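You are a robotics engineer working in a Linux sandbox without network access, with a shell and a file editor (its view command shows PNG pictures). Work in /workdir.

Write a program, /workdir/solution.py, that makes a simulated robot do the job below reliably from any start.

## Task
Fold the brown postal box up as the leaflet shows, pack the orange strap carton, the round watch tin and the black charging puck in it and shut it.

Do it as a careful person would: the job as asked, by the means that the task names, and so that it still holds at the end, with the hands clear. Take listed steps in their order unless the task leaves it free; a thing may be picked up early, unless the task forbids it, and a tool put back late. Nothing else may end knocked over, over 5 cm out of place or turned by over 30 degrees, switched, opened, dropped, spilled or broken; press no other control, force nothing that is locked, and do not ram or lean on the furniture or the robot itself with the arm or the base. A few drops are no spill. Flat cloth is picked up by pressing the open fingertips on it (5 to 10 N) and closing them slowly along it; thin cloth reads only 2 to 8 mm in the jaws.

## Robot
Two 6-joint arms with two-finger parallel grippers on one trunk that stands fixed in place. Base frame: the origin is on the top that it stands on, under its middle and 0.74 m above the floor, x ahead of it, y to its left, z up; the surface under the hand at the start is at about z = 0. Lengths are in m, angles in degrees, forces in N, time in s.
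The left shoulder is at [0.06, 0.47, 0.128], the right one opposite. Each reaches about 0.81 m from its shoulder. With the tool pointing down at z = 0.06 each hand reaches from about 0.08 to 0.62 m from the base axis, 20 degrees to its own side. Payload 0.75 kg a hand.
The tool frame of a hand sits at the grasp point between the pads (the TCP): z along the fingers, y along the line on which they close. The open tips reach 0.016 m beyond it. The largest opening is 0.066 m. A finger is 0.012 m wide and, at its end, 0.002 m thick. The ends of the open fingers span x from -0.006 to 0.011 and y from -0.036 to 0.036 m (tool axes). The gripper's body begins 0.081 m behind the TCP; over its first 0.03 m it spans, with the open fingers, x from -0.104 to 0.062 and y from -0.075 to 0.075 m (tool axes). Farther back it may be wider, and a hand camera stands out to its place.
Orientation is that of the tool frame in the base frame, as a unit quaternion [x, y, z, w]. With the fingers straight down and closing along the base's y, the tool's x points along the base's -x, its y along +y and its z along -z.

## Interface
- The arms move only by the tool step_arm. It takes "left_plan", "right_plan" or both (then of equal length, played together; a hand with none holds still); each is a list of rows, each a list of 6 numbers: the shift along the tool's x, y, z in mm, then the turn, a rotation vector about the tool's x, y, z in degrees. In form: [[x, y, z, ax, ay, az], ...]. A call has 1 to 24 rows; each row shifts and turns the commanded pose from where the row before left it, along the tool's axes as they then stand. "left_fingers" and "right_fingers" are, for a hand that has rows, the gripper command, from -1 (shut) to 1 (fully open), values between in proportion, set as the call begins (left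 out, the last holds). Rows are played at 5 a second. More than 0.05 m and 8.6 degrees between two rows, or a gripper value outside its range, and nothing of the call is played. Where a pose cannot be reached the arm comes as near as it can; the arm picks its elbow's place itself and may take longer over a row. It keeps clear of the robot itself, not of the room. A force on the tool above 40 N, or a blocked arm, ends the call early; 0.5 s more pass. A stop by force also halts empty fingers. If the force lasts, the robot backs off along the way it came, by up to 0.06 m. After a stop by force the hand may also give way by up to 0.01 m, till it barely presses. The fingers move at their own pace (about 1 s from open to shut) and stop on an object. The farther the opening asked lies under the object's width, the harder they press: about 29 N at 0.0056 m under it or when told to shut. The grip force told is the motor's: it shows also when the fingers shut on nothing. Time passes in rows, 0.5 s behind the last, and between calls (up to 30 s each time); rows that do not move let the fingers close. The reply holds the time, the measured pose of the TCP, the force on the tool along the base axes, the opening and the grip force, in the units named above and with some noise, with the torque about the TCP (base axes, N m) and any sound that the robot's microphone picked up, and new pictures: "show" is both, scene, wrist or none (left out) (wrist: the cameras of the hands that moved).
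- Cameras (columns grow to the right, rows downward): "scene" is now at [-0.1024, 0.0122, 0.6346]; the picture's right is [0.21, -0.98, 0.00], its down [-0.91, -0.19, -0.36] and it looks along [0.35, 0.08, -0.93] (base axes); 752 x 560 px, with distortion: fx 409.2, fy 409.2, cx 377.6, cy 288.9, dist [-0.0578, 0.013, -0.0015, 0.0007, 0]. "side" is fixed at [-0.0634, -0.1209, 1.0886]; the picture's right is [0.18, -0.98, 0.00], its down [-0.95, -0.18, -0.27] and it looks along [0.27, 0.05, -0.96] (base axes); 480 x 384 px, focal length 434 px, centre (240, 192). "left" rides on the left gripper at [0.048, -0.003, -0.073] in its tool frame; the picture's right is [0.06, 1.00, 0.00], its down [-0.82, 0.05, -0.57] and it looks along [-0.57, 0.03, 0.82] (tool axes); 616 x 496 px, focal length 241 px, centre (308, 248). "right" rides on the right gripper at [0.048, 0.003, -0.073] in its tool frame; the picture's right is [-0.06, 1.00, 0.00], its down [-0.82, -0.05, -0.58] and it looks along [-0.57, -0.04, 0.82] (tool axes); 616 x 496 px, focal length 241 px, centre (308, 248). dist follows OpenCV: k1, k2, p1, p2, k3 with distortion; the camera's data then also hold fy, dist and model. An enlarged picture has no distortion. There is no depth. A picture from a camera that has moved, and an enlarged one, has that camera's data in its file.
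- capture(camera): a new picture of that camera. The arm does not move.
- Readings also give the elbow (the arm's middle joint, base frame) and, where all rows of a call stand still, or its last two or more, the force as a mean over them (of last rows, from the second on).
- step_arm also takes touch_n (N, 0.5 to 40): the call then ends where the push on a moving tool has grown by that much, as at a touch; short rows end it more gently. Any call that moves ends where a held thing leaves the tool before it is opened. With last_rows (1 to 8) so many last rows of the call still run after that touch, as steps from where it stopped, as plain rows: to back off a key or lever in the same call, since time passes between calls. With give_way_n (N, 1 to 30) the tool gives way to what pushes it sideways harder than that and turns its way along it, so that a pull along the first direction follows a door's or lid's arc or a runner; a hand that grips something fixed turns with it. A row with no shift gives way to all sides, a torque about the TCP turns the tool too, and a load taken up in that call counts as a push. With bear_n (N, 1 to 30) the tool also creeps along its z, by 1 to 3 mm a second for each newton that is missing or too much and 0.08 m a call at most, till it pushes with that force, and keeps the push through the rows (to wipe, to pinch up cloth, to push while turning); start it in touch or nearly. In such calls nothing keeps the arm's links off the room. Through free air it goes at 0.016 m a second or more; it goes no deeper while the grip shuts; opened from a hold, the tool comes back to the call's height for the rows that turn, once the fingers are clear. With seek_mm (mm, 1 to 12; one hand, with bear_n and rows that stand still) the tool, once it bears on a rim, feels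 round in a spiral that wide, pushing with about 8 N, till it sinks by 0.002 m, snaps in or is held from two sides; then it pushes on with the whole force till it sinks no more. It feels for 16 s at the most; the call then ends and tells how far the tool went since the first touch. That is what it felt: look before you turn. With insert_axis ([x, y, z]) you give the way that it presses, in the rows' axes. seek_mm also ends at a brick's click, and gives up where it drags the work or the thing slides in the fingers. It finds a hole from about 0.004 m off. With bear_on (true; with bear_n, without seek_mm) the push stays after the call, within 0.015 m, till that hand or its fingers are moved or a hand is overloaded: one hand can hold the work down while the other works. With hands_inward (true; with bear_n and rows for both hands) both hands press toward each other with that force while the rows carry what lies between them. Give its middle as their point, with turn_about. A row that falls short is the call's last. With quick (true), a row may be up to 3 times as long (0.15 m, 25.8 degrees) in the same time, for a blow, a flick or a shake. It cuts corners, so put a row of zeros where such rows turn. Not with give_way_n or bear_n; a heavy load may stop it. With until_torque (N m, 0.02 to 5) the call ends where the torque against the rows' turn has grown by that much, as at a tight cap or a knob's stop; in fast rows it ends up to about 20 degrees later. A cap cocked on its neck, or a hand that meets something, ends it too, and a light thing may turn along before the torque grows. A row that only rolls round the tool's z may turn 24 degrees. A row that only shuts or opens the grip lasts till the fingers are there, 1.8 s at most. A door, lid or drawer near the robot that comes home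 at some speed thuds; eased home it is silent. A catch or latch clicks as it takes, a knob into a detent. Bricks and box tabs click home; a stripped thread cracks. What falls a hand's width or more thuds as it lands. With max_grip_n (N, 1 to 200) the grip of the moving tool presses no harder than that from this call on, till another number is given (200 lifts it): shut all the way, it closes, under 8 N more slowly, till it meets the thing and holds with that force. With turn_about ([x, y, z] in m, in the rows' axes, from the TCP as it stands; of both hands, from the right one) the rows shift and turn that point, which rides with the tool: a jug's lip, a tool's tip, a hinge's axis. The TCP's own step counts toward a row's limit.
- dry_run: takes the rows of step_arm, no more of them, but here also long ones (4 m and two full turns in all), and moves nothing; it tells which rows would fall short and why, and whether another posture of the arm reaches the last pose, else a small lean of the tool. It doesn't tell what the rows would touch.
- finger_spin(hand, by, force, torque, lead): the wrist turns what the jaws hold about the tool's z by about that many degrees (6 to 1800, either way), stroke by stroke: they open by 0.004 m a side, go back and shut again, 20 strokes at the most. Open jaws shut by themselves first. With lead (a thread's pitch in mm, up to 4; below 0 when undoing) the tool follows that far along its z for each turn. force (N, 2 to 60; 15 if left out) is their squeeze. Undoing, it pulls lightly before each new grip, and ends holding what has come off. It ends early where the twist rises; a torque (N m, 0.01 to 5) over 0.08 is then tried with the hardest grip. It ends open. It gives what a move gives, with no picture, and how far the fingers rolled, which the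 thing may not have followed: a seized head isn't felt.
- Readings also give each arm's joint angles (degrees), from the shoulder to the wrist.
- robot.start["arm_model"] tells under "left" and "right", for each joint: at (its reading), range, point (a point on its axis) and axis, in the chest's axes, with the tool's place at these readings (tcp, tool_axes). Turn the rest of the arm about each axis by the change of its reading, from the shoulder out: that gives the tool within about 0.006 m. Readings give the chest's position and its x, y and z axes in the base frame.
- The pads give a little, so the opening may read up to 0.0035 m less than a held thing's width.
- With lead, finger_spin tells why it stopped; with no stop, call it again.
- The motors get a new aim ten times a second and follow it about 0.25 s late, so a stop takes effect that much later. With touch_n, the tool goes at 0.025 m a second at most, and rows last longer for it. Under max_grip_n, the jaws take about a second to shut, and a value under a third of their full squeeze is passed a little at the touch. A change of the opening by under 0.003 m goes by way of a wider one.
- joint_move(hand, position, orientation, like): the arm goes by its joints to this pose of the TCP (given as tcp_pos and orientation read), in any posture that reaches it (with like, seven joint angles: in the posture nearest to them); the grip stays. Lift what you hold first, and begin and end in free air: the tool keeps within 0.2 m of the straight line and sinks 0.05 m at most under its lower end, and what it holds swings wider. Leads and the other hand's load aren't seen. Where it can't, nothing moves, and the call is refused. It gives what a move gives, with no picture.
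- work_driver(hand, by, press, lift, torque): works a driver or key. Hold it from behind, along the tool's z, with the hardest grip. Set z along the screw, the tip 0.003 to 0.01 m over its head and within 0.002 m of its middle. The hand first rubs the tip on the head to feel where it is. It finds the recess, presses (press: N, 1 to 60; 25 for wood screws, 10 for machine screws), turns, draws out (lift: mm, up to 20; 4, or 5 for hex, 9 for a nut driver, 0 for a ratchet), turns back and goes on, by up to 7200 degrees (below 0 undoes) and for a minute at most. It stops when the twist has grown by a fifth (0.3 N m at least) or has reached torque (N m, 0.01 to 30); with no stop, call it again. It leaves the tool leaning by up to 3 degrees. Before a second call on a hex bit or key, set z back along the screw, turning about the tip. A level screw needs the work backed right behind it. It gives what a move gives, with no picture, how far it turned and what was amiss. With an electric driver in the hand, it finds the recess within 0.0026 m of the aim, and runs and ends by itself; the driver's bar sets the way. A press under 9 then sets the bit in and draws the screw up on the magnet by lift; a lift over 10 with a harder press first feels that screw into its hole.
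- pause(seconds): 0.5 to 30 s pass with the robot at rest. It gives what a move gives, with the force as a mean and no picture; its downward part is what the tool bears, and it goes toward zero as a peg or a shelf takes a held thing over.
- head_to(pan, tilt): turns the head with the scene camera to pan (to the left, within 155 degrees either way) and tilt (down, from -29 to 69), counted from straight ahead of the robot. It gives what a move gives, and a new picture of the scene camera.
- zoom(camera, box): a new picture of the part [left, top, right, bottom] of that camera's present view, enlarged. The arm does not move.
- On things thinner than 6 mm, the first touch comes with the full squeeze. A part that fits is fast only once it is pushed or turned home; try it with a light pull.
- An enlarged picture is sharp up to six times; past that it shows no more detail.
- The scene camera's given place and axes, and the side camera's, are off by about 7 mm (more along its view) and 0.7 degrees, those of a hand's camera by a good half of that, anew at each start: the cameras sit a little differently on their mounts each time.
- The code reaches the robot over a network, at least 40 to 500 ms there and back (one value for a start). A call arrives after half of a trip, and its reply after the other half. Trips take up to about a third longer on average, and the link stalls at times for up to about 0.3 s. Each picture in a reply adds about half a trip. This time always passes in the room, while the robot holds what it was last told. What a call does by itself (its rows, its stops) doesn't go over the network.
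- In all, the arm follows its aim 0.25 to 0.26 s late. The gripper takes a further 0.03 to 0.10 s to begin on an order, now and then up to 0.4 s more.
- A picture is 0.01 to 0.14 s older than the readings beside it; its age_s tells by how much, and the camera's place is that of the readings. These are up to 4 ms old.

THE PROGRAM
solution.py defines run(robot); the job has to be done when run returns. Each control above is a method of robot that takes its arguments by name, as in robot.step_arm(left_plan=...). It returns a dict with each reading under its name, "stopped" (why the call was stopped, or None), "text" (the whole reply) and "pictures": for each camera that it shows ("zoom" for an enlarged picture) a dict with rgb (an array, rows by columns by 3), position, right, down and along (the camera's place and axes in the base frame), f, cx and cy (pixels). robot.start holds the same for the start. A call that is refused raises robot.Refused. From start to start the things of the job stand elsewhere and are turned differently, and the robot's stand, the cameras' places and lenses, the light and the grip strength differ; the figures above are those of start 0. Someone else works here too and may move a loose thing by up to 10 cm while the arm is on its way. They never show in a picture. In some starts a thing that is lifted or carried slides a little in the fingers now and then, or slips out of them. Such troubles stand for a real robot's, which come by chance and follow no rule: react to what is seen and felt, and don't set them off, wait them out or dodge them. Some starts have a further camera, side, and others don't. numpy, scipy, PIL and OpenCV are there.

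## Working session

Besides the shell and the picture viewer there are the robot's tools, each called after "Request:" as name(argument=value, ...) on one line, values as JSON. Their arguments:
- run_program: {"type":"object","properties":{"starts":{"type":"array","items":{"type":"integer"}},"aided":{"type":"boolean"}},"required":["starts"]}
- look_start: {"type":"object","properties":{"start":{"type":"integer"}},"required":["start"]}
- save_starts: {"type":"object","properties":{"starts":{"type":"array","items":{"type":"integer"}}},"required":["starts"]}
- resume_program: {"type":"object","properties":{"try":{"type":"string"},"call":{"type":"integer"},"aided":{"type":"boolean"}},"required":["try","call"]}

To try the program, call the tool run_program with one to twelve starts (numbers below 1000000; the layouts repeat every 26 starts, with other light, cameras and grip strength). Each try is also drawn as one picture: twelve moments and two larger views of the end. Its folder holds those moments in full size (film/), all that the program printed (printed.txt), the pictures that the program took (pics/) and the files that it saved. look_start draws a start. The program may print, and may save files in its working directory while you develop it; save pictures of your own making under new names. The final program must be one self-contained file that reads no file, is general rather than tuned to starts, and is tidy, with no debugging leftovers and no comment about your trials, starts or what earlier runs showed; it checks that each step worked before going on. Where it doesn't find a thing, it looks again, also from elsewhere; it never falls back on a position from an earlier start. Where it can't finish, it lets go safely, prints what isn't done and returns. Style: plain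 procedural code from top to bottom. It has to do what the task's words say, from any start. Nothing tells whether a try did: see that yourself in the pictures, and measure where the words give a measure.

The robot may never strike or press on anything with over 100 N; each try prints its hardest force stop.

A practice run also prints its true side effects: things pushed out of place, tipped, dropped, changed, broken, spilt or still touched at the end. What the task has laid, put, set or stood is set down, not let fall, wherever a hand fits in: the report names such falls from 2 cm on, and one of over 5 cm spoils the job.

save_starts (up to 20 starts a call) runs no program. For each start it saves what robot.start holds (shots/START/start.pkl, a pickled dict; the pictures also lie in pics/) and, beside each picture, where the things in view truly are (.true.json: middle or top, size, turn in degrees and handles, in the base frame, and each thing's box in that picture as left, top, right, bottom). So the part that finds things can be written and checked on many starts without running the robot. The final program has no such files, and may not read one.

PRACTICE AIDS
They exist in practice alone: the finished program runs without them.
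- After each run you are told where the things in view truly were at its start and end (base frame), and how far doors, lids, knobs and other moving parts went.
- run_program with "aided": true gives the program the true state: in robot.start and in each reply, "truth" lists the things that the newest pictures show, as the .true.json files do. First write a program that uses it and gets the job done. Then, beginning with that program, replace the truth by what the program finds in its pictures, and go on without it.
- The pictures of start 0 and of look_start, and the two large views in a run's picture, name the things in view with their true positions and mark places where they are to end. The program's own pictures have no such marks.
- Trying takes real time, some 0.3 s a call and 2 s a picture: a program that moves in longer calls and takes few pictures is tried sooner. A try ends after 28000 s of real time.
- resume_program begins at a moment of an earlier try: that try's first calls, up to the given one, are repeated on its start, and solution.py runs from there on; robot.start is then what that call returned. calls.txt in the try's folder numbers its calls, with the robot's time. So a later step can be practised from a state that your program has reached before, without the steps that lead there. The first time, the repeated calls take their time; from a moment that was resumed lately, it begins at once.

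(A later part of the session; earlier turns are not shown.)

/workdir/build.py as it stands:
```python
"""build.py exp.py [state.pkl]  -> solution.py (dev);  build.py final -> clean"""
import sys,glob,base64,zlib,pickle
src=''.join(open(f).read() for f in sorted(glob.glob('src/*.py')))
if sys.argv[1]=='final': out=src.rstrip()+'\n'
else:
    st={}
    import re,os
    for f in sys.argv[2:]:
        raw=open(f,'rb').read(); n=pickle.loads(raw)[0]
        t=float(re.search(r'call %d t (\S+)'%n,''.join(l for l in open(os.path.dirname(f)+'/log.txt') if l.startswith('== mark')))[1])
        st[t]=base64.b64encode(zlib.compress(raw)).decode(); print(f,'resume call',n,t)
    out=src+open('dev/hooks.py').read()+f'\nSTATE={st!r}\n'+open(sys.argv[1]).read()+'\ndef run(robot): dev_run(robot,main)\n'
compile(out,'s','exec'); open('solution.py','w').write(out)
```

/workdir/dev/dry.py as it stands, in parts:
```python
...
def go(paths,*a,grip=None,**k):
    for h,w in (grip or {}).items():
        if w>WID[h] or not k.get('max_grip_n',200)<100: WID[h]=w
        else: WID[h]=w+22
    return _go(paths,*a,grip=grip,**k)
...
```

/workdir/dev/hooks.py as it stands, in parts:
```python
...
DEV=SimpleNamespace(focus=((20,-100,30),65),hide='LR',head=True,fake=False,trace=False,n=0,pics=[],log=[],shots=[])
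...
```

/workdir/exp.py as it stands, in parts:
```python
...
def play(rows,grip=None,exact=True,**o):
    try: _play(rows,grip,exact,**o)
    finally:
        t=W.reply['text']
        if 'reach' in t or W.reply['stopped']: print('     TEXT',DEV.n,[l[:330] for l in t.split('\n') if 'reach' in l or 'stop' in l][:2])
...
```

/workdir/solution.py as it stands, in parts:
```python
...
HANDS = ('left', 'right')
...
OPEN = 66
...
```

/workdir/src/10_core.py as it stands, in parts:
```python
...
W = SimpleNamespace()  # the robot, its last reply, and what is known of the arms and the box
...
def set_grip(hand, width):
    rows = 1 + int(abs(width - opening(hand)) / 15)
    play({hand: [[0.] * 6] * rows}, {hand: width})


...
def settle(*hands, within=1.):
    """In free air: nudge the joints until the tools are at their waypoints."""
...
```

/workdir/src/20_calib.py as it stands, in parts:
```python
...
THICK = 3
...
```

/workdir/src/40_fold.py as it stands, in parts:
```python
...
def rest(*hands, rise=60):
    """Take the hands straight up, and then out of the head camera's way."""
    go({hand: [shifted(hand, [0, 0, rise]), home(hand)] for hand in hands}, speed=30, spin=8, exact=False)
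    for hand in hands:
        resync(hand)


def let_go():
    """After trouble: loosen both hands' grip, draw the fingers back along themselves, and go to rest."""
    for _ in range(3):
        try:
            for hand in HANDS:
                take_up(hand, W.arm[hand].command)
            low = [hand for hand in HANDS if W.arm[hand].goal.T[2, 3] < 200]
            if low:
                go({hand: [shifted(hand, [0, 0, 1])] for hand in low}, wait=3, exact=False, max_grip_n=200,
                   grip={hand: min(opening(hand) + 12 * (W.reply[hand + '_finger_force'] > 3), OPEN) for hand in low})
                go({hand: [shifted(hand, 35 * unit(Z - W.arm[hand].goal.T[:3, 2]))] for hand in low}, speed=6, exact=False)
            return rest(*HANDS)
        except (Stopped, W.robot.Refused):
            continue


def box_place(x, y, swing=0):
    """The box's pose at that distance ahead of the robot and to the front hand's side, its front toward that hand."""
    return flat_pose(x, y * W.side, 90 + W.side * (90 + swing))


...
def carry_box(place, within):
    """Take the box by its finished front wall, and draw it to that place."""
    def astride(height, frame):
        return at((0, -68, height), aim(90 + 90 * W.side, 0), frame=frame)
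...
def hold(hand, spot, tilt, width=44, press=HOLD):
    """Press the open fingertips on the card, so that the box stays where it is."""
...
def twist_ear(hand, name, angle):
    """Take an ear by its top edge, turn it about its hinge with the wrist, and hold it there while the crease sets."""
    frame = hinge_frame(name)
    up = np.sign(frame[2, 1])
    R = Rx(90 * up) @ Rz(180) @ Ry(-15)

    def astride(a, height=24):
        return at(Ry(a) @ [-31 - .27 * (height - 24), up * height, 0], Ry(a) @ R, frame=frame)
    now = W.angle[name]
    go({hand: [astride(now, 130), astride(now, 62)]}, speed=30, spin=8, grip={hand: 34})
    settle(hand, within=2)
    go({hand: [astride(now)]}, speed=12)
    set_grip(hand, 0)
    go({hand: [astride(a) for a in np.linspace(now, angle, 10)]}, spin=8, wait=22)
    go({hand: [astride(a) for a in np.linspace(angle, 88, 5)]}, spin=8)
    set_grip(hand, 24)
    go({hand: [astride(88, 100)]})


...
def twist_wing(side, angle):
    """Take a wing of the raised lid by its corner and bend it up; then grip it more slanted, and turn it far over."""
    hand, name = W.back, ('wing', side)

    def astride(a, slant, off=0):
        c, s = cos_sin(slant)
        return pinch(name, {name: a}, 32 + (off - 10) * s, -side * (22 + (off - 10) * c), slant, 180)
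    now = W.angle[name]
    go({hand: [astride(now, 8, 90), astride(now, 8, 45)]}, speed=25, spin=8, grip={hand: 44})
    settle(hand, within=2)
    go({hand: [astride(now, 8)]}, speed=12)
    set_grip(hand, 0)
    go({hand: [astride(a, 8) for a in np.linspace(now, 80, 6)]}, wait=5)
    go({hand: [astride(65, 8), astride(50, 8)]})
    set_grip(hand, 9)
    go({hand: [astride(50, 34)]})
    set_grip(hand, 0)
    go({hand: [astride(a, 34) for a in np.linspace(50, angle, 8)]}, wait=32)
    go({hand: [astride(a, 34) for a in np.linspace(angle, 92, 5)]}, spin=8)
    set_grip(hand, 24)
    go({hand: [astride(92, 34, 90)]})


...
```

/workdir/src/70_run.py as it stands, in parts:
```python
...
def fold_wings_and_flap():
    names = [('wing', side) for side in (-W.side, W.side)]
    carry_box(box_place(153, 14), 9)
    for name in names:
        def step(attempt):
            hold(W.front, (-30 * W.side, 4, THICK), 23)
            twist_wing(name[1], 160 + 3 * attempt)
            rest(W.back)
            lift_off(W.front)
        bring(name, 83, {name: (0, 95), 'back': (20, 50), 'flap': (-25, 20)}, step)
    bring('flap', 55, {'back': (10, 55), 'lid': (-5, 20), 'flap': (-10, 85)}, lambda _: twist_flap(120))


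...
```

```bash
cd /workdir && sed -n '60,80p' dev/dry.py; python3 - <<'E'
p='src/40_fold.py'; s=open(p).read()
a=s.index("    now = W.angle[name]\n    go({hand: [astride(now, 8, 90)"); b=s.index("    go({hand: [astride(50, 34)]})")
new='''    # at the near wing, too little slant would take the wrist through its stretched pose
    now, slant = W.angle[name], NEAR if side == W.side else 8
    go({hand: [astride(now, slant, 90), astride(now, slant, 45)]}, speed=25, spin=8, grip={hand: 44})
    settle(hand, within=2)
    go({hand: [astride(now, slant)]}, speed=12)
    set_grip(hand, 0)
    go({hand: [astride(a, slant) for a in np.linspace(now, 80, 6)]}, wait=5)
    go({hand: [astride(65, slant), astride(50, slant)]})
    set_grip(hand, 9)
'''
open(p,'w').write(s[:a]+new+s[b:])
E
for n in 8 16 20 24; do for B in 28 36; do cat > /tmp/e.py <<E
NEAR=$n
def main(robot):
    W.box=box_place(153,14); W.angle.update(back=$B,flap=-15); W.angle['wing',-1]=89
    hold(W.front, (-30 * W.side, 4, THICK), 23); twist_wing(1,160); rest(W.back)
E
echo "slant $n B $B"; python3 dev/dry.py runs/070_start114/state_7.pkl /tmp/e.py | grep -E '^r' | cut -c1-150; done; done
```

```text
try: main(W.robot)
except Exception: print(traceback.format_exc()[-700:])
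TH=dict(lim=6,sing=21,jump=-14,ik=-.5,table=12,hands=18,leaf=10,post=6,card=8,base=25,trunk=8,tray=10)
for (h,k),L in LOG.items():
    bad={a:round(float(L[a])) for a in TH if L[a]<TH[a]}
    if bad: print(h[0],k,bad,L['q'].round().astype(int).tolist())
print('time',W.robot.t)
slant 8 B 28
r twist_wing:350 < g:147 < main:4 {'jump': -16, 'base': -22} [132, -34, 171, -96, 49, 34]
r twist_wing:352 < g:147 < main:4 {'base': -23} [116, -17, 168, -127, 45, 58]
r twist_wing:354 < g:147 < main:4 {'sing': 8, 'jump': -17, 'base': 4} [88, -30, 160, -161, 8, 149]
r twist_wing:355 < g:147 < main:4 {'sing': 10, 'jump': -26} [102, -28, 162, -116, 22, 84]
r twist_wing:357 < g:147 < main:4 {'jump': -26} [113, -18, 145, -52, 47, 30]
r twist_wing:359 < g:147 < main:4 {'card': 1} [44, -5, 147, 72, 64, -46]
r twist_wing:360 < g:147 < main:4 {'card': 2} [84, -23, 141, 6, 37, -10]
slant 8 B 36
r twist_wing:354 < g:147 < main:4 {'sing': 16} [88, -28, 150, -6, 16, -6]
r twist_wing:355 < g:147 < main:4 {'sing': 16} [99, -28, 153, -57, 19, 21]
r twist_wing:359 < g:147 < main:4 {'card': 1} [49, -8, 140, 62, 63, -27]
r twist_wing:360 < g:147 < main:4 {'card': 2} [84, -17, 131, 4, 50, -7]
slant 16 B 28
r twist_wing:350 < g:147 < main:4 {'jump': -16, 'base': -1} [142, -23, 167, -87, 61, 37]
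r twist_wing:352 < g:147 < main:4 {'base': 0} [126, -11, 165, -109, 54, 51]
r twist_wing:354 < g:147 < main:4 {'sing': 13, 'base': 16} [90, -29, 155, -25, 13, 14]
r twist_wing:355 < g:147 < main:4 {'sing': 15, 'jump': -18} [107, -26, 157, -81, 28, 53]
r twist_wing:359 < g:147 < main:4 {'card': 1} [44, -5, 147, 72, 64, -46]
r twist_wing:360 < g:147 < main:4 {'card': 2} [84, -23, 141, 6, 37, -10]
slant 16 B 36
r twist_wing:359 < g:147 < main:4 {'card': 1} [49, -8, 140, 62, 63, -27]
r twist_wing:360 < g:147 < main:4 {'card': 2} [84, -17, 131, 4, 50, -7]
slant 20 B 28
r twist_wing:350 < g:147 < main:4 {'jump': -16, 'base': 14} [145, -18, 164, -83, 66, 39]
r twist_wing:352 < g:147 < main:4 {'base': 15} [129, -8, 163, -102, 58, 49]
r twist_wing:354 < g:147 < main:4 {'sing': 19} [91, -28, 152, -19, 19, 9]
r twist_wing:355 < g:147 < main:4 {'sing': 20} [109, -25, 154, -71, 32, 44]
r twist_wing:359 < g:147 < main:4 {'card': 1} [44, -5, 147, 72, 64, -46]
r twist_wing:360 < g:147 < main:4 {'card': 2} [84, -23, 141, 6, 37, -10]
slant 20 B 36
r twist_wing:359 < g:147 < main:4 {'card': 1} [49, -8, 140, 62, 63, -27]
r twist_wing:360 < g:147 < main:4 {'card': 2} [84, -17, 131, 4, 50, -7]
slant 24 B 28
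r twist_wing:350 < g:147 < main:4 {'jump': -16, 'base': 25} [146, -13, 161, -80, 69, 39]
r twist_wing:359 < g:147 < main:4 {'card': 1} [44, -5, 147, 72, 64, -46]
r twist_wing:360 < g:147 < main:4 {'card': 2} [84, -23, 141, 6, 37, -10]
slant 24 B 36
r twist_wing:359 < g:147 < main:4 {'card': 1} [49, -8, 140, 62, 63, -27]
r twist_wing:360 < g:147 < main:4 {'card': 2} [84, -17, 131, 4, 50, -7]
```

```bash
cd /workdir && python3 - <<'E'
def sub(p,old,new):
    s=open(p).read(); assert s.count(old)==1,(p,old); open(p,'w').write(s.replace(old,new))
sub('src/40_fold.py',"NEAR if side == W.side else 8","22 if side == W.side else 8")
sub('src/40_fold.py',"""speed=6, exact=False)
            return rest(*HANDS)""","""speed=6, exact=False)
                play({hand: [[0.] * 6] * 4 for hand in low}, {hand: OPEN for hand in low}, exact=False)
            return rest(*HANDS)""")
sub('src/70_run.py',"""    names = [('wing', side) for side in (-W.side, W.side)]
    carry_box(box_place(153, 14), 9)
    for name in names:
        def step(attempt):
            hold(""","""    for name in ('wing', -W.side), ('wing', W.side):
        def step(attempt):
            carry_box(box_place(153, 14), 12)
            hold(""")
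s=open('dev/hooks.py').read()
if 'MARG' not in s:
    open('dev/hooks.py','a').write('''
MARG={}; _next_row=next_row
def next_row(h,goal):
    r=_next_row(h,goal); q=W.arm[h].q
    lim=np.minimum(q-[-175,-104,2,-175,-105,-175],[175,70,178,175,126,175]-q); sing=abs(q[4])
    if not DEV.fake and (lim.min()<9 or sing<14):
        import sys
        f=sys._getframe(1); names=[]
        while f and len(names)<2:
            if f.f_code.co_name not in ('go','g','settle','work_against'): names.append('%s:%d'%(f.f_code.co_name,f.f_lineno))
            f=f.f_back
        k=' < '.join(names)+(' sing' if sing<14 else ' lim%d'%(lim.argmin()+1)); MARG[k]=min(MARG.get(k,99),sing if sing<14 else lim.min())
        pickle.dump(MARG,open('marg.pkl','wb'))
    return r
''')
E
printf 'def main(robot):\n    steps(robot)\n' > exp.py; python3 build.py exp.py
```

```text
(no output)
```

Request:
run_program(starts=[114,67,58,124,125,126,127,128], aided=false)

```text
start 114: the program ran to its end; ended at 1141 s after 488 calls; force stops 0; side effects: none; picture: runs/071_start114/film.png
truly, at the start (base frame, m): brown postal box middle [0.17, -0.081, 0.002], turned 174.0 degrees; orange strap carton middle [0.146, 0.276, 0.013], turned -53.0 degrees; brown postal box inside top [0.17, -0.082, 0.003], turned 174.0 degrees; round watch tin middle [0.209, 0.318, 0.014], turned -56.0 degrees; black charging puck middle [0.086, 0.235, 0.013], turned -56.0 degrees; brown postal box left lid wing middle [0.251, -0.279, 0.002], turned to 0.0 degrees (shut 90.0, open 0.0); brown postal box lid flap middle [0.143, -0.352, 0.002], turned to 0.0 degrees (shut 90.0, open 0.0); brown postal box left back ear middle [0.27, -0.186, 0.002], turned to 0.0 degrees (shut 90.0, open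 0.0); brown postal box lid middle [0.152, -0.266, 0.002], turned to 0.0 degrees (shut 90.0, open 0.0); goods tray middle [0.146, 0.276, 0.006], turned -56.0 degrees; postal box leaflet middle [0.408, -0.066, 0.133], turned -90.0 degrees; brown postal box back wall middle [0.161, -0.176, 0.002], turned to -0.0 degrees (shut 90.0, open 0.0); brown postal box left side middle [0.28, -0.092, 0.002], turned to 0.0 degrees (shut 90.0, open 0.0); brown postal box right lid wing middle [0.052, -0.259, 0.002], turned to 0.0 degrees (shut 90.0, open 0.0)
truly, at the end (base frame, m): brown postal box middle [0.156, 0.014, 0.002], turned 178.0 degrees; orange strap carton middle [0.151, 0.013, 0.012], turned -92.0 degrees; brown postal box inside top [0.156, 0.012, 0.003], turned 178.0 degrees; round watch tin middle [0.199, 0.007, 0.013], turned -1.0 degrees; black charging puck middle [0.111, 0.01, 0.012], turned 0.0 degrees; goods tray middle [0.146, 0.276, 0.006], turned -56.0 degrees; brown postal box wall top middle [0.158, 0.083, 0.05], turned to 87.2 degrees (shut 90.0, open 0.0); brown postal box left front ear middle [0.216, 0.08, 0.026], turned to 89.6 degrees (shut 90.0, open 0.0); brown postal box front wall middle [0.158, 0.086, 0.026], turned to 89.4 degrees (shut 90.0, open 0.0); brown postal box inner wall middle [0.158, 0.079, 0.026], turned to 91.9 degrees (shut 90.0, open 0.0); brown postal box lid flap middle [0.158, 0.074, 0.024], turned to 84.7 degrees (shut 90.0, open 0.0); brown postal box right front ear middle [0.101, 0.084, 0.026], turned to 89.6 degrees (shut 90.0, open 0.0); brown postal box left back ear middle [0.213, -0.056, 0.026], turned to 89.4 degrees (shut 90.0, open 0.0); brown postal box back wall middle [0.153, -0.059, 0.026], turned to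 87.5 degrees (shut 90.0, open 0.0); postal box leaflet middle [0.416, -0.064, 0.133], turned -90.0 degrees; brown postal box right back ear middle [0.094, -0.052, 0.025], turned to 89.4 degrees (shut 90.0, open 0.0)
truly, parts that move: brown postal box left lid wing turns from 90 (shut) to 0 (open) degrees: 0 at the start, 0 to 151.8 on the way, 89.9 at the end; brown postal box lid flap turns from 90 (shut) to 0 (open) degrees: 0 at the start, -45.2 to 119.2 on the way, 84.7 at the end; brown postal box left back ear turns from 90 (shut) to 0 (open) degrees: 0 at the start, -6.3 to 146.5 on the way, 89.4 at the end; brown postal box lid turns from 90 (shut) to 0 (open) degrees: 0 at the start, -6.3 to 95 on the way, 95 at the end; brown postal box back wall turns from 90 (shut) to 0 (open) degrees: -0 at the start, -2.2 to 90.6 on the way, 87.5 at the end; brown postal box left side turns from 90 (shut) to 0 (open) degrees: 0 at the start, 0 to 138.8 on the way, 89.6 at the end; brown postal box right lid wing turns from 90 (shut) to 0 (open) degrees: 0 at the start, -0.1 to 151.5 on the way, 89.7 at the end; brown postal box right back ear turns from 90 (shut) to 0 (open) degrees: 0 at the start, -5 to 146.8 on the way, 89.4 at the end
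== mark 10 call 488 t 1140.7

start 67: the program ran to its end; ended at 1112 s after 514 calls; force stops 0; side effects: none; picture: runs/071_start67/film.png
truly, at the start (base frame, m): brown postal box middle [0.178, -0.102, 0.002], turned 146.0 degrees; orange strap carton middle [0.172, 0.243, 0.013], turned -97.0 degrees; brown postal box inside top [0.177, -0.104, 0.003], turned 146.0 degrees; round watch tin middle [0.247, 0.23, 0.014], turned -100.0 degrees; black charging puck middle [0.101, 0.254, 0.013], turned -100.0 degrees; brown postal box inner wall middle [0.261, 0.023, 0.002], turned to 0.0 degrees (shut 90.0, open 0.0); brown postal box wall top middle [0.246, 0.0, 0.002], turned to -0.0 degrees (shut 90.0, open 0.0); brown postal box front wall middle [0.23, -0.022, 0.002], turned to -0.0 degrees (shut 90.0, open 0.0); brown postal box left front ear middle [0.323, -0.082, 0.002], turned to -0.0 degrees (shut 90.0, open 0.0); postal box leaflet middle [0.483, -0.093, 0.133], turned -99.0 degrees; brown postal box right front ear middle [0.139, 0.04, 0.002], turned to -0.0 degrees (shut 90.0, open 0.0); brown postal box left side middle [0.27, -0.163, 0.002], turned to 0.0 degrees (shut 90.0, open 0.0); brown postal box right side middle [0.085, -0.041, 0.002], turned to 0.0 degrees (shut 90.0, open 0.0); brown postal box back wall middle [0.125, -0.182, 0.002], turned to -0.0 degrees (shut 90.0, open 0.0); brown postal box left back ear middle [0.217, -0.243, 0.002], turned to 0.0 degrees (shut 90.0, open 0.0); goods tray middle [0.172, 0.243, 0.006], turned -100.0 degrees
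truly, at the end (base frame, m): brown postal box middle [0.157, 0.016, 0.002], turned -178.0 degrees; orange strap carton middle [0.153, 0.014, 0.012], turned -88.0 degrees; brown postal box inside top [0.157, 0.014, 0.003], turned -178.0 degrees; round watch tin middle [0.2, 0.011, 0.013], turned -42.0 degrees; black charging puck middle [0.111, 0.009, 0.012], turned -44.0 degrees; goods tray middle [0.172, 0.243, 0.006], turned -100.0 degrees; brown postal box wall top middle [0.155, 0.084, 0.05], turned to 89.9 degrees (shut 90.0, open 0.0); brown postal box left front ear middle [0.212, 0.086, 0.026], turned to 89.6 degrees (shut 90.0, open 0.0); brown postal box front wall middle [0.155, 0.088, 0.026], turned to 89.4 degrees (shut 90.0, open 0.0); brown postal box inner wall middle [0.155, 0.081, 0.026], turned to 89.3 degrees (shut 90.0, open 0.0); brown postal box lid flap middle [0.155, 0.076, 0.03], turned to 86.9 degrees (shut 90.0, open 0.0); brown postal box right front ear middle [0.097, 0.082, 0.026], turned to 89.6 degrees (shut 90.0, open 0.0); brown postal box left back ear middle [0.219, -0.051, 0.026], turned to 89.4 degrees (shut 90.0, open 0.0); brown postal box back wall middle [0.159, -0.057, 0.026], turned to 87.4 degrees (shut 90.0, open 0.0); postal box leaflet middle [0.483, -0.093, 0.133], turned -99.0 degrees; brown postal box right back ear middle [0.099, -0.054, 0.026], turned to 89.4 degrees (shut 90.0, open 0.0)
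truly, parts that move: brown postal box inner wall turns from 90 (shut) to 0 (open) degrees: 0 at the start, -0.4 to 109.3 on the way, 89.3 at the end; brown postal box wall top turns from 90 (shut) to 0 (open) degrees: -0 at the start, -0.3 to 89.9 on the way, 89.9 at the end; brown postal box front wall turns from 90 (shut) to 0 (open) degrees: -0 at the start, -0.3 to 90.5 on the way, 89.4 at the end; brown postal box left front ear turns from 90 (shut) to 0 (open) degrees: -0 at the start, -5.4 to 147.9 on the way, 89.6 at the end; brown postal box right front ear turns from 90 (shut) to 0 (open) degrees: -0 at the start, -3.4 to 147.8 on the way, 89.6 at the end; brown postal box left side turns from 90 (shut) to 0 (open) degrees: 0 at the start, 0 to 138.4 on the way, 89.2 at the end; brown postal box right side turns from 90 (shut) to 0 (open) degrees: 0 at the start, 0 to 137.1 on the way, 89.9 at the end; brown postal box back wall turns from 90 (shut) to 0 (open) degrees: -0 at the start, -0.9 to 90.5 on the way, 87.4 at the end
== mark 10 call 514 t 1111.8

start 58: the program ran to its end; ended at 1150 s after 520 calls; force stops 0; side effects: none; picture: runs/071_start58/film.png
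truly, at the start (base frame, m): brown postal box middle [0.168, 0.054, 0.002], turned 2.0 degrees; orange strap carton middle [0.158, -0.253, 0.013], turned -116.0 degrees; brown postal box inside top [0.168, 0.056, 0.003], turned 2.0 degrees; round watch tin middle [0.224, -0.29, 0.014], turned -119.0 degrees; black charging puck middle [0.095, -0.218, 0.013], turned -119.0 degrees; goods tray middle [0.158, -0.253, 0.006], turned -119.0 degrees; brown postal box right lid wing middle [0.26, 0.247, 0.002], turned to 0.0 degrees (shut 90.0, open 0.0); brown postal box lid flap middle [0.157, 0.326, 0.002], turned to 0.0 degrees (shut 90.0, open 0.0); brown postal box inner wall middle [0.174, -0.096, 0.002], turned to 0.0 degrees (shut 90.0, open 0.0); brown postal box right front ear middle [0.282, -0.039, 0.002], turned to -0.0 degrees (shut 90.0, open 0.0); brown postal box wall top middle [0.172, -0.069, 0.002], turned to -0.0 degrees (shut 90.0, open 0.0); brown postal box lid middle [0.16, 0.24, 0.002], turned to 0.0 degrees (shut 90.0, open 0.0); brown postal box front wall middle [0.171, -0.042, 0.002], turned to -0.0 degrees (shut 90.0, open 0.0); brown postal box right back ear middle [0.274, 0.154, 0.002], turned to 0.0 degrees (shut 90.0, open 0.0)
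truly, at the end (base frame, m): brown postal box middle [0.155, -0.017, 0.002], turned -1.0 degrees; orange strap carton middle [0.15, -0.017, 0.012], turned -91.0 degrees; brown postal box inside top [0.155, -0.015, 0.003], turned -1.0 degrees; round watch tin middle [0.199, -0.013, 0.013], turned -155.0 degrees; black charging puck middle [0.112, -0.012, 0.012], turned -155.0 degrees; goods tray middle [0.158, -0.253, 0.006], turned -119.0 degrees; brown postal box wall top middle [0.154, -0.085, 0.05], turned to 86.0 degrees (shut 90.0, open 0.0); brown postal box right front ear middle [0.211, -0.086, 0.026], turned to 89.6 degrees (shut 90.0, open 0.0); brown postal box front wall middle [0.154, -0.088, 0.026], turned to 89.4 degrees (shut 90.0, open 0.0); brown postal box inner wall middle [0.154, -0.081, 0.026], turned to 93.1 degrees (shut 90.0, open 0.0); brown postal box lid flap middle [0.154, -0.078, 0.029], turned to 89.1 degrees (shut 90.0, open 0.0); brown postal box left front ear middle [0.096, -0.084, 0.026], turned to 89.6 degrees (shut 90.0, open 0.0); brown postal box right back ear middle [0.216, 0.051, 0.026], turned to 89.5 degrees (shut 90.0, open 0.0); brown postal box back wall middle [0.156, 0.055, 0.026], turned to 89.4 degrees (shut 90.0, open 0.0); brown postal box left back ear middle [0.096, 0.053, 0.026], turned to 89.5 degrees (shut 90.0, open 0.0); brown postal box right lid wing middle [0.237, -0.015, 0.031], turned to 88.9 degrees (shut 90.0, open 0.0)
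truly, parts that move: brown postal box right lid wing turns from 90 (shut) to 0 (open) degrees: 0 at the start, 0 to 151.2 on the way, 88.9 at the end; brown postal box lid flap turns from 90 (shut) to 0 (open) degrees: 0 at the start, -45 to 119.1 on the way, 89.1 at the end; brown postal box inner wall turns from 90 (shut) to 0 (open) degrees: 0 at the start, -0.3 to 105.4 on the way, 93.1 at the end; brown postal box right front ear turns from 90 (shut) to 0 (open) degrees: -0 at the start, -6.1 to 146.9 on the way, 89.6 at the end; brown postal box wall top turns from 90 (shut) to 0 (open) degrees: -0 at the start, -0.3 to 90.7 on the way, 86 at the end; brown postal box lid turns from 90 (shut) to 0 (open) degrees: 0 at the start, -8.4 to 91 on the way, 91 at the end; brown postal box front wall turns from 90 (shut) to 0 (open) degrees: -0 at the start, -0.2 to 90.6 on the way, 89.4 at the end; brown postal box right back ear turns from 90 (shut) to 0 (open) degrees: 0 at the start, -6.3 to 147.6 on the way, 89.5 at the end
== mark 10 call 520 t 1149.8

start 124: the program ran to its end; ended at 753 s after 331 calls; force stops 0; side effects: none; picture: runs/071_start124/film.png
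truly, at the start (base frame, m): brown postal box middle [0.187, -0.013, 0.002], turned -179.0 degrees; orange strap carton middle [0.147, 0.282, 0.013], turned 74.0 degrees; brown postal box inside top [0.188, -0.015, 0.003], turned -179.0 degrees; round watch tin middle [0.075, 0.307, 0.014], turned 71.0 degrees; black charging puck middle [0.215, 0.259, 0.013], turned 71.0 degrees; brown postal box left side middle [0.298, -0.011, 0.002], turned to 0.0 degrees (shut 90.0, open 0.0); postal box leaflet middle [0.434, -0.097, 0.133], turned -100.0 degrees; brown postal box left front ear middle [0.297, 0.086, 0.002], turned to -0.0 degrees (shut 90.0, open 0.0); brown postal box left back ear middle [0.299, -0.107, 0.002], turned to 0.0 degrees (shut 90.0, open 0.0); brown postal box front wall middle [0.186, 0.083, 0.002], turned to -0.0 degrees (shut 90.0, open 0.0); brown postal box wall top middle [0.186, 0.11, 0.002], turned to -0.0 degrees (shut 90.0, open 0.0); brown postal box back wall middle [0.189, -0.109, 0.002], turned to -0.0 degrees (shut 90.0, open 0.0); brown postal box inner wall middle [0.185, 0.137, 0.002], turned to 0.0 degrees (shut 90.0, open 0.0); brown postal box right side middle [0.077, -0.014, 0.002], turned to 0.0 degrees (shut 90.0, open 0.0); brown postal box left lid wing middle [0.29, -0.201, 0.002], turned to 0.0 degrees (shut 90.0, open 0.0); brown postal box right front ear middle [0.076, 0.083, 0.002], turned to -0.0 degrees (shut 90.0, open 0.0)
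truly, at the end (base frame, m): brown postal box middle [0.183, -0.092, 0.002], turned 179.0 degrees; orange strap carton middle [0.147, 0.282, 0.013], turned 74.0 degrees; brown postal box inside top [0.183, -0.093, 0.003], turned 179.0 degrees; round watch tin middle [0.075, 0.307, 0.014], turned 71.0 degrees; black charging puck middle [0.215, 0.259, 0.013], turned 71.0 degrees; brown postal box lid flap middle [0.18, -0.364, 0.002], turned to 0.4 degrees (shut 90.0, open 0.0); brown postal box left lid wing middle [0.281, -0.282, 0.002], turned to 0.3 degrees (shut 90.0, open 0.0); brown postal box lid middle [0.18, -0.278, 0.002], turned to -0.2 degrees (shut 90.0, open 0.0); goods tray middle [0.147, 0.282, 0.006], turned 71.0 degrees; brown postal box right lid wing middle [0.08, -0.28, 0.002], turned to 0.3 degrees (shut 90.0, open 0.0); brown postal box left back ear middle [0.272, -0.188, 0.025], turned to -0.7 degrees (shut 90.0, open 0.0); brown postal box back wall middle [0.182, -0.187, 0.002], turned to 0.1 degrees (shut 90.0, open 0.0); brown postal box right back ear middle [0.091, -0.186, 0.025], turned to -0.8 degrees (shut 90.0, open 0.0); brown postal box left side middle [0.272, -0.093, 0.025], turned to 81.9 degrees (shut 90.0, open 0.0); postal box leaflet middle [0.437, -0.097, 0.133], turned -99.0 degrees; brown postal box right side middle [0.093, -0.091, 0.025], turned to 82.0 degrees (shut 90.0, open 0.0)
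truly, parts that move: brown postal box left side turns from 90 (shut) to 0 (open) degrees: 0 at the start, 0 to 138.8 on the way, 81.9 at the end; brown postal box left front ear turns from 90 (shut) to 0 (open) degrees: -0 at the start, -6 to 148 on the way, 85.9 at the end; brown postal box left back ear turns from 90 (shut) to 0 (open) degrees: 0 at the start, -6.2 to 0.1 on the way, -0.7 at the end; brown postal box front wall turns from 90 (shut) to 0 (open) degrees: -0 at the start, -0.3 to 90.9 on the way, 51.8 at the end; brown postal box wall top turns from 90 (shut) to 0 (open) degrees: -0 at the start, -0.3 to 92.9 on the way, 43.5 at the end; brown postal box back wall turns from 90 (shut) to 0 (open) degrees: -0 at the start, -0.8 to 2.5 on the way, 0.1 at the end; brown postal box inner wall turns from 90 (shut) to 0 (open) degrees: 0 at the start, -0.4 to 124.7 on the way, 68.5 at the end; brown postal box right side turns from 90 (shut) to 0 (open) degrees: 0 at the start, 0 to 137.9 on the way, 82 at the end
   # end

start 125: the program ran to its end; ended at 1054 s after 494 calls; force stops 0; side effects: none; picture: runs/071_start125/film.png
truly, at the start (base frame, m): brown postal box middle [0.207, -0.096, 0.002], turned -177.0 degrees; orange strap carton middle [0.127, 0.244, 0.013], turned 83.0 degrees; brown postal box inside top [0.207, -0.098, 0.003], turned -177.0 degrees; round watch tin middle [0.053, 0.258, 0.014], turned 80.0 degrees; black charging puck middle [0.198, 0.232, 0.013], turned 80.0 degrees; brown postal box lid flap middle [0.223, -0.368, 0.002], turned to 0.0 degrees (shut 90.0, open 0.0); brown postal box left lid wing middle [0.318, -0.279, 0.002], turned to 0.0 degrees (shut 90.0, open 0.0); brown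 postal box lid middle [0.218, -0.282, 0.002], turned to 0.0 degrees (shut 90.0, open 0.0); brown postal box left back ear middle [0.323, -0.185, 0.002], turned to 0.0 degrees (shut 90.0, open 0.0); brown postal box right lid wing middle [0.118, -0.291, 0.002], turned to 0.0 degrees (shut 90.0, open 0.0); brown postal box back wall middle [0.212, -0.192, 0.002], turned to -0.0 degrees (shut 90.0, open 0.0); postal box leaflet middle [0.461, -0.103, 0.133], turned -93.0 degrees; goods tray middle [0.127, 0.244, 0.006], turned 80.0 degrees; brown postal box left side middle [0.317, -0.09, 0.002], turned to 0.0 degrees (shut 90.0, open 0.0); brown postal box right back ear middle [0.102, -0.198, 0.002], turned to 0.0 degrees (shut 90.0, open 0.0)
truly, at the end (base frame, m): brown postal box middle [0.153, 0.013, 0.002], turned 179.0 degrees; orange strap carton middle [0.148, 0.012, 0.012], turned 89.0 degrees; brown postal box inside top [0.153, 0.011, 0.003], turned 179.0 degrees; round watch tin middle [0.194, 0.007, 0.013], turned 135.0 degrees; black charging puck middle [0.106, 0.009, 0.012], turned 134.0 degrees; goods tray middle [0.127, 0.244, 0.006], turned 80.0 degrees; brown postal box wall top middle [0.153, 0.081, 0.05], turned to 86.6 degrees (shut 90.0, open 0.0); brown postal box left front ear middle [0.211, 0.08, 0.026], turned to 89.6 degrees (shut 90.0, open 0.0); brown postal box front wall middle [0.154, 0.085, 0.026], turned to 89.4 degrees (shut 90.0, open 0.0); brown postal box inner wall middle [0.153, 0.077, 0.026], turned to 92.5 degrees (shut 90.0, open 0.0); brown postal box lid flap middle [0.153, 0.073, 0.028], turned to 86.2 degrees (shut 90.0, open 0.0); brown postal box right front ear middle [0.096, 0.082, 0.026], turned to 89.6 degrees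 (shut 90.0, open 0.0); postal box leaflet middle [0.461, -0.103, 0.133], turned -93.0 degrees; brown postal box left back ear middle [0.211, -0.056, 0.026], turned to 89.4 degrees (shut 90.0, open 0.0); brown postal box back wall middle [0.152, -0.06, 0.026], turned to 87.4 degrees (shut 90.0, open 0.0); brown postal box right back ear middle [0.092, -0.055, 0.025], turned to 89.4 degrees (shut 90.0, open 0.0)
truly, parts that move: brown postal box lid flap turns from 90 (shut) to 0 (open) degrees: 0 at the start, -45.3 to 118.5 on the way, 86.2 at the end; brown postal box left lid wing turns from 90 (shut) to 0 (open) degrees: 0 at the start, 0 to 150.9 on the way, 89.2 at the end; brown postal box lid turns from 90 (shut) to 0 (open) degrees: 0 at the start, -7.4 to 93.5 on the way, 93.5 at the end; brown postal box left back ear turns from 90 (shut) to 0 (open) degrees: 0 at the start, -6.1 to 146.7 on the way, 89.4 at the end; brown postal box right lid wing turns from 90 (shut) to 0 (open) degrees: 0 at the start, 0 to 151.6 on the way, 89.6 at the end; brown postal box back wall turns from 90 (shut) to 0 (open) degrees: -0 at the start, -1.7 to 90.5 on the way, 87.4 at the end; brown postal box left side turns from 90 (shut) to 0 (open) degrees: 0 at the start, 0 to 138.7 on the way, 89.6 at the end; brown postal box right back ear turns from 90 (shut) to 0 (open) degrees: 0 at the start, -5.3 to 147.5 on the way, 89.4 at the end
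== mark 10 call 494 t 1053.6

start 126: the program ran to its end; ended at 1073 s after 508 calls; force stops 0; side effects: none; picture: runs/071_start126/film.png
truly, at the start (base frame, m): brown postal box middle [0.169, -0.034, 0.002], turned 172.0 degrees; orange strap carton middle [0.156, 0.303, 0.013], turned 98.0 degrees; brown postal box inside top [0.169, -0.036, 0.003], turned 172.0 degrees; round watch tin middle [0.08, 0.296, 0.014], turned 95.0 degrees; black charging puck middle [0.228, 0.309, 0.013], turned 95.0 degrees; brown postal box left lid wing middle [0.241, -0.236, 0.002], turned to 0.0 degrees (shut 90.0, open 0.0); goods tray middle [0.156, 0.303, 0.006], turned 95.0 degrees; brown postal box lid flap middle [0.13, -0.303, 0.002], turned to 0.0 degrees (shut 90.0, open 0.0); brown postal box left back ear middle [0.265, -0.144, 0.002], turned to 0.0 degrees (shut 90.0, open 0.0); brown postal box lid middle [0.143, -0.218, 0.002], turned to 0.0 degrees (shut 90.0, open 0.0)
truly, at the end (base frame, m): brown postal box middle [0.152, 0.012, 0.002], turned -180.0 degrees; orange strap carton middle [0.145, 0.011, 0.012], turned 90.0 degrees; brown postal box inside top [0.152, 0.01, 0.003], turned -180.0 degrees; round watch tin middle [0.193, 0.007, 0.013], turned 149.0 degrees; black charging puck middle [0.104, 0.006, 0.012], turned 149.0 degrees; goods tray middle [0.156, 0.303, 0.006], turned 95.0 degrees; brown postal box wall top middle [0.152, 0.081, 0.049], turned to 92.0 degrees (shut 90.0, open 0.0); brown postal box left front ear middle [0.209, 0.081, 0.026], turned to 89.6 degrees (shut 90.0, open 0.0); brown postal box front wall middle [0.152, 0.084, 0.026], turned to 89.4 degrees (shut 90.0, open 0.0); brown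 postal box inner wall middle [0.152, 0.077, 0.026], turned to 87.2 degrees (shut 90.0, open 0.0); brown postal box lid flap middle [0.152, 0.072, 0.025], turned to 85.2 degrees (shut 90.0, open 0.0); brown postal box left back ear middle [0.212, -0.056, 0.026], turned to 89.4 degrees (shut 90.0, open 0.0); brown postal box right front ear middle [0.094, 0.08, 0.026], turned to 89.6 degrees (shut 90.0, open 0.0); brown postal box back wall middle [0.152, -0.061, 0.026], turned to 87.5 degrees (shut 90.0, open 0.0); brown postal box right back ear middle [0.093, -0.057, 0.026], turned to 89.4 degrees (shut 90.0, open 0.0); brown postal box left side middle [0.239, 0.012, 0.026], turned to 89.5 degrees (shut 90.0, open 0.0)
truly, parts that move: brown postal box left lid wing turns from 90 (shut) to 0 (open) degrees: 0 at the start, 0 to 151.9 on the way, 89.8 at the end; brown postal box lid flap turns from 90 (shut) to 0 (open) degrees: 0 at the start, -45.4 to 119 on the way, 85.2 at the end; brown postal box left back ear turns from 90 (shut) to 0 (open) degrees: 0 at the start, -5.9 to 147.7 on the way, 89.4 at the end; brown postal box lid turns from 90 (shut) to 0 (open) degrees: 0 at the start, -7.9 to 94.4 on the way, 94.4 at the end; brown postal box right lid wing turns from 90 (shut) to 0 (open) degrees: 0 at the start, 0 to 150.7 on the way, 89.2 at the end; brown postal box back wall turns from 90 (shut) to 0 (open) degrees: -0 at the start, -1 to 90.6 on the way, 87.5 at the end; brown postal box inner wall turns from 90 (shut) to 0 (open) degrees: 0 at the start, -0.5 to 107.8 on the way, 87.2 at the end; brown postal box wall top turns from 90 (shut) to 0 (open) degrees: -0 at the start, -0.4 to 109.8 on the way, 92 at the end
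== mark 10 call 508 t 1072.7

start 127: the program ran to its end; ended at 1219 s after 492 calls; force stops 0; side effects: none; picture: runs/071_start127/film.png
truly, at the start (base frame, m): brown postal box middle [0.201, -0.112, 0.002], turned -170.0 degrees; orange strap carton middle [0.278, 0.338, 0.013], turned 28.0 degrees; brown postal box inside top [0.202, -0.113, 0.003], turned -170.0 degrees; round watch tin middle [0.246, 0.406, 0.014], turned 25.0 degrees; black charging puck middle [0.308, 0.272, 0.013], turned 25.0 degrees; brown postal box lid flap middle [0.251, -0.379, 0.002], turned to 0.0 degrees (shut 90.0, open 0.0); brown postal box left lid wing middle [0.334, -0.279, 0.002], turned to 0.0 degrees (shut 90.0, open 0.0); brown postal box lid middle [0.235, -0.295, 0.002], turned to 0.0 degrees (shut 90.0, open 0.0); goods tray middle [0.278, 0.338, 0.006], turned 25.0 degrees; brown postal box left back ear middle [0.327, -0.185, 0.002], turned to 0.0 degrees (shut 90.0, open 0.0); brown postal box right lid wing middle [0.137, -0.316, 0.002], turned to 0.0 degrees (shut 90.0, open 0.0); brown postal box back wall middle [0.219, -0.206, 0.002], turned to -0.0 degrees (shut 90.0, open 0.0); brown postal box right back ear middle [0.11, -0.225, 0.002], turned to 0.0 degrees (shut 90.0, open 0.0); postal box leaflet middle [0.441, -0.057, 0.133], turned -82.0 degrees; brown postal box left side middle [0.31, -0.091, 0.002], turned to 0.0 degrees (shut 90.0, open 0.0)
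truly, at the end (base frame, m): brown postal box middle [0.149, 0.016, 0.002], turned 180.0 degrees; orange strap carton middle [0.144, 0.016, 0.012], turned -90.0 degrees; brown postal box inside top [0.149, 0.015, 0.003], turned 180.0 degrees; round watch tin middle [0.19, 0.011, 0.013], turned 80.0 degrees; black charging puck middle [0.103, 0.011, 0.012], turned 79.0 degrees; goods tray middle [0.278, 0.338, 0.006], turned 25.0 degrees; brown postal box wall top middle [0.149, 0.085, 0.05], turned to 85.7 degrees (shut 90.0, open 0.0); brown postal box left front ear middle [0.207, 0.084, 0.026], turned to 89.6 degrees (shut 90.0, open 0.0); brown postal box front wall middle [0.15, 0.088, 0.026], turned to 89.4 degrees (shut 90.0, open 0.0); brown postal box inner wall middle [0.149, 0.081, 0.026], turned to 93.5 degrees (shut 90.0, open 0.0); brown postal box lid flap middle [0.149, 0.077, 0.025], turned to 84.9 degrees (shut 90.0, open 0.0); brown postal box right front ear middle [0.092, 0.085, 0.025], turned to 89.6 degrees (shut 90.0, open 0.0); brown postal box left back ear middle [0.208, -0.053, 0.026], turned to 89.4 degrees (shut 90.0, open 0.0); brown postal box back wall middle [0.149, -0.056, 0.026], turned to 87.5 degrees (shut 90.0, open 0.0); postal box leaflet middle [0.441, -0.057, 0.133], turned -82.0 degrees; brown postal box right back ear middle [0.089, -0.052, 0.025], turned to 89.4 degrees (shut 90.0, open 0.0)
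truly, parts that move: brown postal box lid flap turns from 90 (shut) to 0 (open) degrees: 0 at the start, -45.6 to 117.6 on the way, 84.9 at the end; brown postal box left lid wing turns from 90 (shut) to 0 (open) degrees: 0 at the start, 0 to 151.8 on the way, 89.5 at the end; brown postal box lid turns from 90 (shut) to 0 (open) degrees: 0 at the start, -11.6 to 94.8 on the way, 94.8 at the end; brown postal box left back ear turns from 90 (shut) to 0 (open) degrees: 0 at the start, -6.3 to 147.2 on the way, 89.4 at the end; brown postal box right lid wing turns from 90 (shut) to 0 (open) degrees: 0 at the start, -0.1 to 148.7 on the way, 87.9 at the end; brown postal box back wall turns from 90 (shut) to 0 (open) degrees: -0 at the start, -1.9 to 90.5 on the way, 87.5 at the end; brown postal box right back ear turns from 90 (shut) to 0 (open) degrees: 0 at the start, -4 to 146.5 on the way, 89.4 at the end; brown postal box left side turns from 90 (shut) to 0 (open) degrees: 0 at the start, 0 to 138.8 on the way, 89.6 at the end
== mark 10 call 492 t 1219.2

start 128: the program ran to its end; ended at 1142 s after 507 calls; force stops 0; side effects: none; picture: runs/071_start128/film.png
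truly, at the start (base frame, m): brown postal box middle [0.202, -0.09, 0.002], turned 168.0 degrees; orange strap carton middle [0.289, 0.238, 0.013], turned 89.0 degrees; brown postal box inside top [0.202, -0.092, 0.003], turned 168.0 degrees; round watch tin middle [0.213, 0.243, 0.014], turned 86.0 degrees; black charging puck middle [0.361, 0.233, 0.013], turned 86.0 degrees; postal box leaflet middle [0.474, -0.091, 0.133], turned -85.0 degrees; brown postal box left front ear middle [0.33, -0.018, 0.002], turned to -0.0 degrees (shut 90.0, open 0.0); brown postal box left side middle [0.31, -0.113, 0.002], turned to 0.0 degrees (shut 90.0, open 0.0); brown postal box front wall middle [0.222, 0.004, 0.002], turned to -0.0 degrees (shut 90.0, open 0.0); brown postal box wall top middle [0.228, 0.03, 0.002], turned to -0.0 degrees (shut 90.0, open 0.0); brown postal box left back ear middle [0.29, -0.206, 0.002], turned to 0.0 degrees (shut 90.0, open 0.0); brown postal box inner wall middle [0.233, 0.057, 0.002], turned to 0.0 degrees (shut 90.0, open 0.0); goods tray middle [0.289, 0.238, 0.006], turned 86.0 degrees; brown postal box back wall middle [0.182, -0.184, 0.002], turned to -0.0 degrees (shut 90.0, open 0.0); brown postal box left lid wing middle [0.26, -0.296, 0.002], turned to 0.0 degrees (shut 90.0, open 0.0); brown postal box right front ear middle [0.114, 0.029, 0.002], turned to -0.0 degrees (shut 90.0, open 0.0)
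truly, at the end (base frame, m): brown postal box middle [0.162, 0.011, 0.002], turned -180.0 degrees; orange strap carton middle [0.156, 0.01, 0.012], turned 90.0 degrees; brown postal box inside top [0.162, 0.009, 0.003], turned -180.0 degrees; round watch tin middle [0.204, 0.005, 0.013], turned 142.0 degrees; black charging puck middle [0.116, 0.005, 0.012], turned 142.0 degrees; goods tray middle [0.289, 0.238, 0.006], turned 86.0 degrees; brown postal box wall top middle [0.162, 0.079, 0.05], turned to 87.0 degrees (shut 90.0, open 0.0); brown postal box left front ear middle [0.219, 0.079, 0.026], turned to 89.6 degrees (shut 90.0, open 0.0); brown postal box front wall middle [0.162, 0.082, 0.026], turned to 89.4 degrees (shut 90.0, open 0.0); brown postal box inner wall middle [0.162, 0.075, 0.026], turned to 92.2 degrees (shut 90.0, open 0.0); brown postal box lid flap middle [0.162, 0.071, 0.025], turned to 85.1 degrees (shut 90.0, open 0.0); brown postal box left back ear middle [0.222, -0.058, 0.026], turned to 89.5 degrees (shut 90.0, open 0.0); brown postal box right front ear middle [0.104, 0.079, 0.026], turned to 89.6 degrees (shut 90.0, open 0.0); brown postal box back wall middle [0.162, -0.062, 0.026], turned to 87.5 degrees (shut 90.0, open 0.0); postal box leaflet middle [0.477, -0.099, 0.133], turned -86.0 degrees; brown postal box right back ear middle [0.102, -0.058, 0.026], turned to 89.5 degrees (shut 90.0, open 0.0)
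truly, parts that move: brown postal box left front ear turns from 90 (shut) to 0 (open) degrees: -0 at the start, -6.5 to 146.6 on the way, 89.6 at the end; brown postal box left side turns from 90 (shut) to 0 (open) degrees: 0 at the start, 0 to 139.1 on the way, 89.6 at the end; brown postal box front wall turns from 90 (shut) to 0 (open) degrees: -0 at the start, -0.2 to 90 on the way, 89.4 at the end; brown postal box wall top turns from 90 (shut) to 0 (open) degrees: -0 at the start, -0.2 to 97.4 on the way, 87 at the end; brown postal box left back ear turns from 90 (shut) to 0 (open) degrees: 0 at the start, -6.7 to 147.8 on the way, 89.5 at the end; brown postal box inner wall turns from 90 (shut) to 0 (open) degrees: 0 at the start, -0.7 to 109 on the way, 92.2 at the end; brown postal box back wall turns from 90 (shut) to 0 (open) degrees: -0 at the start, -3.1 to 90.6 on the way, 87.5 at the end; brown postal box left lid wing turns from 90 (shut) to 0 (open) degrees: 0 at the start, -0.1 to 152 on the way, 89.7 at the end
== mark 10 call 507 t 1141.5
```

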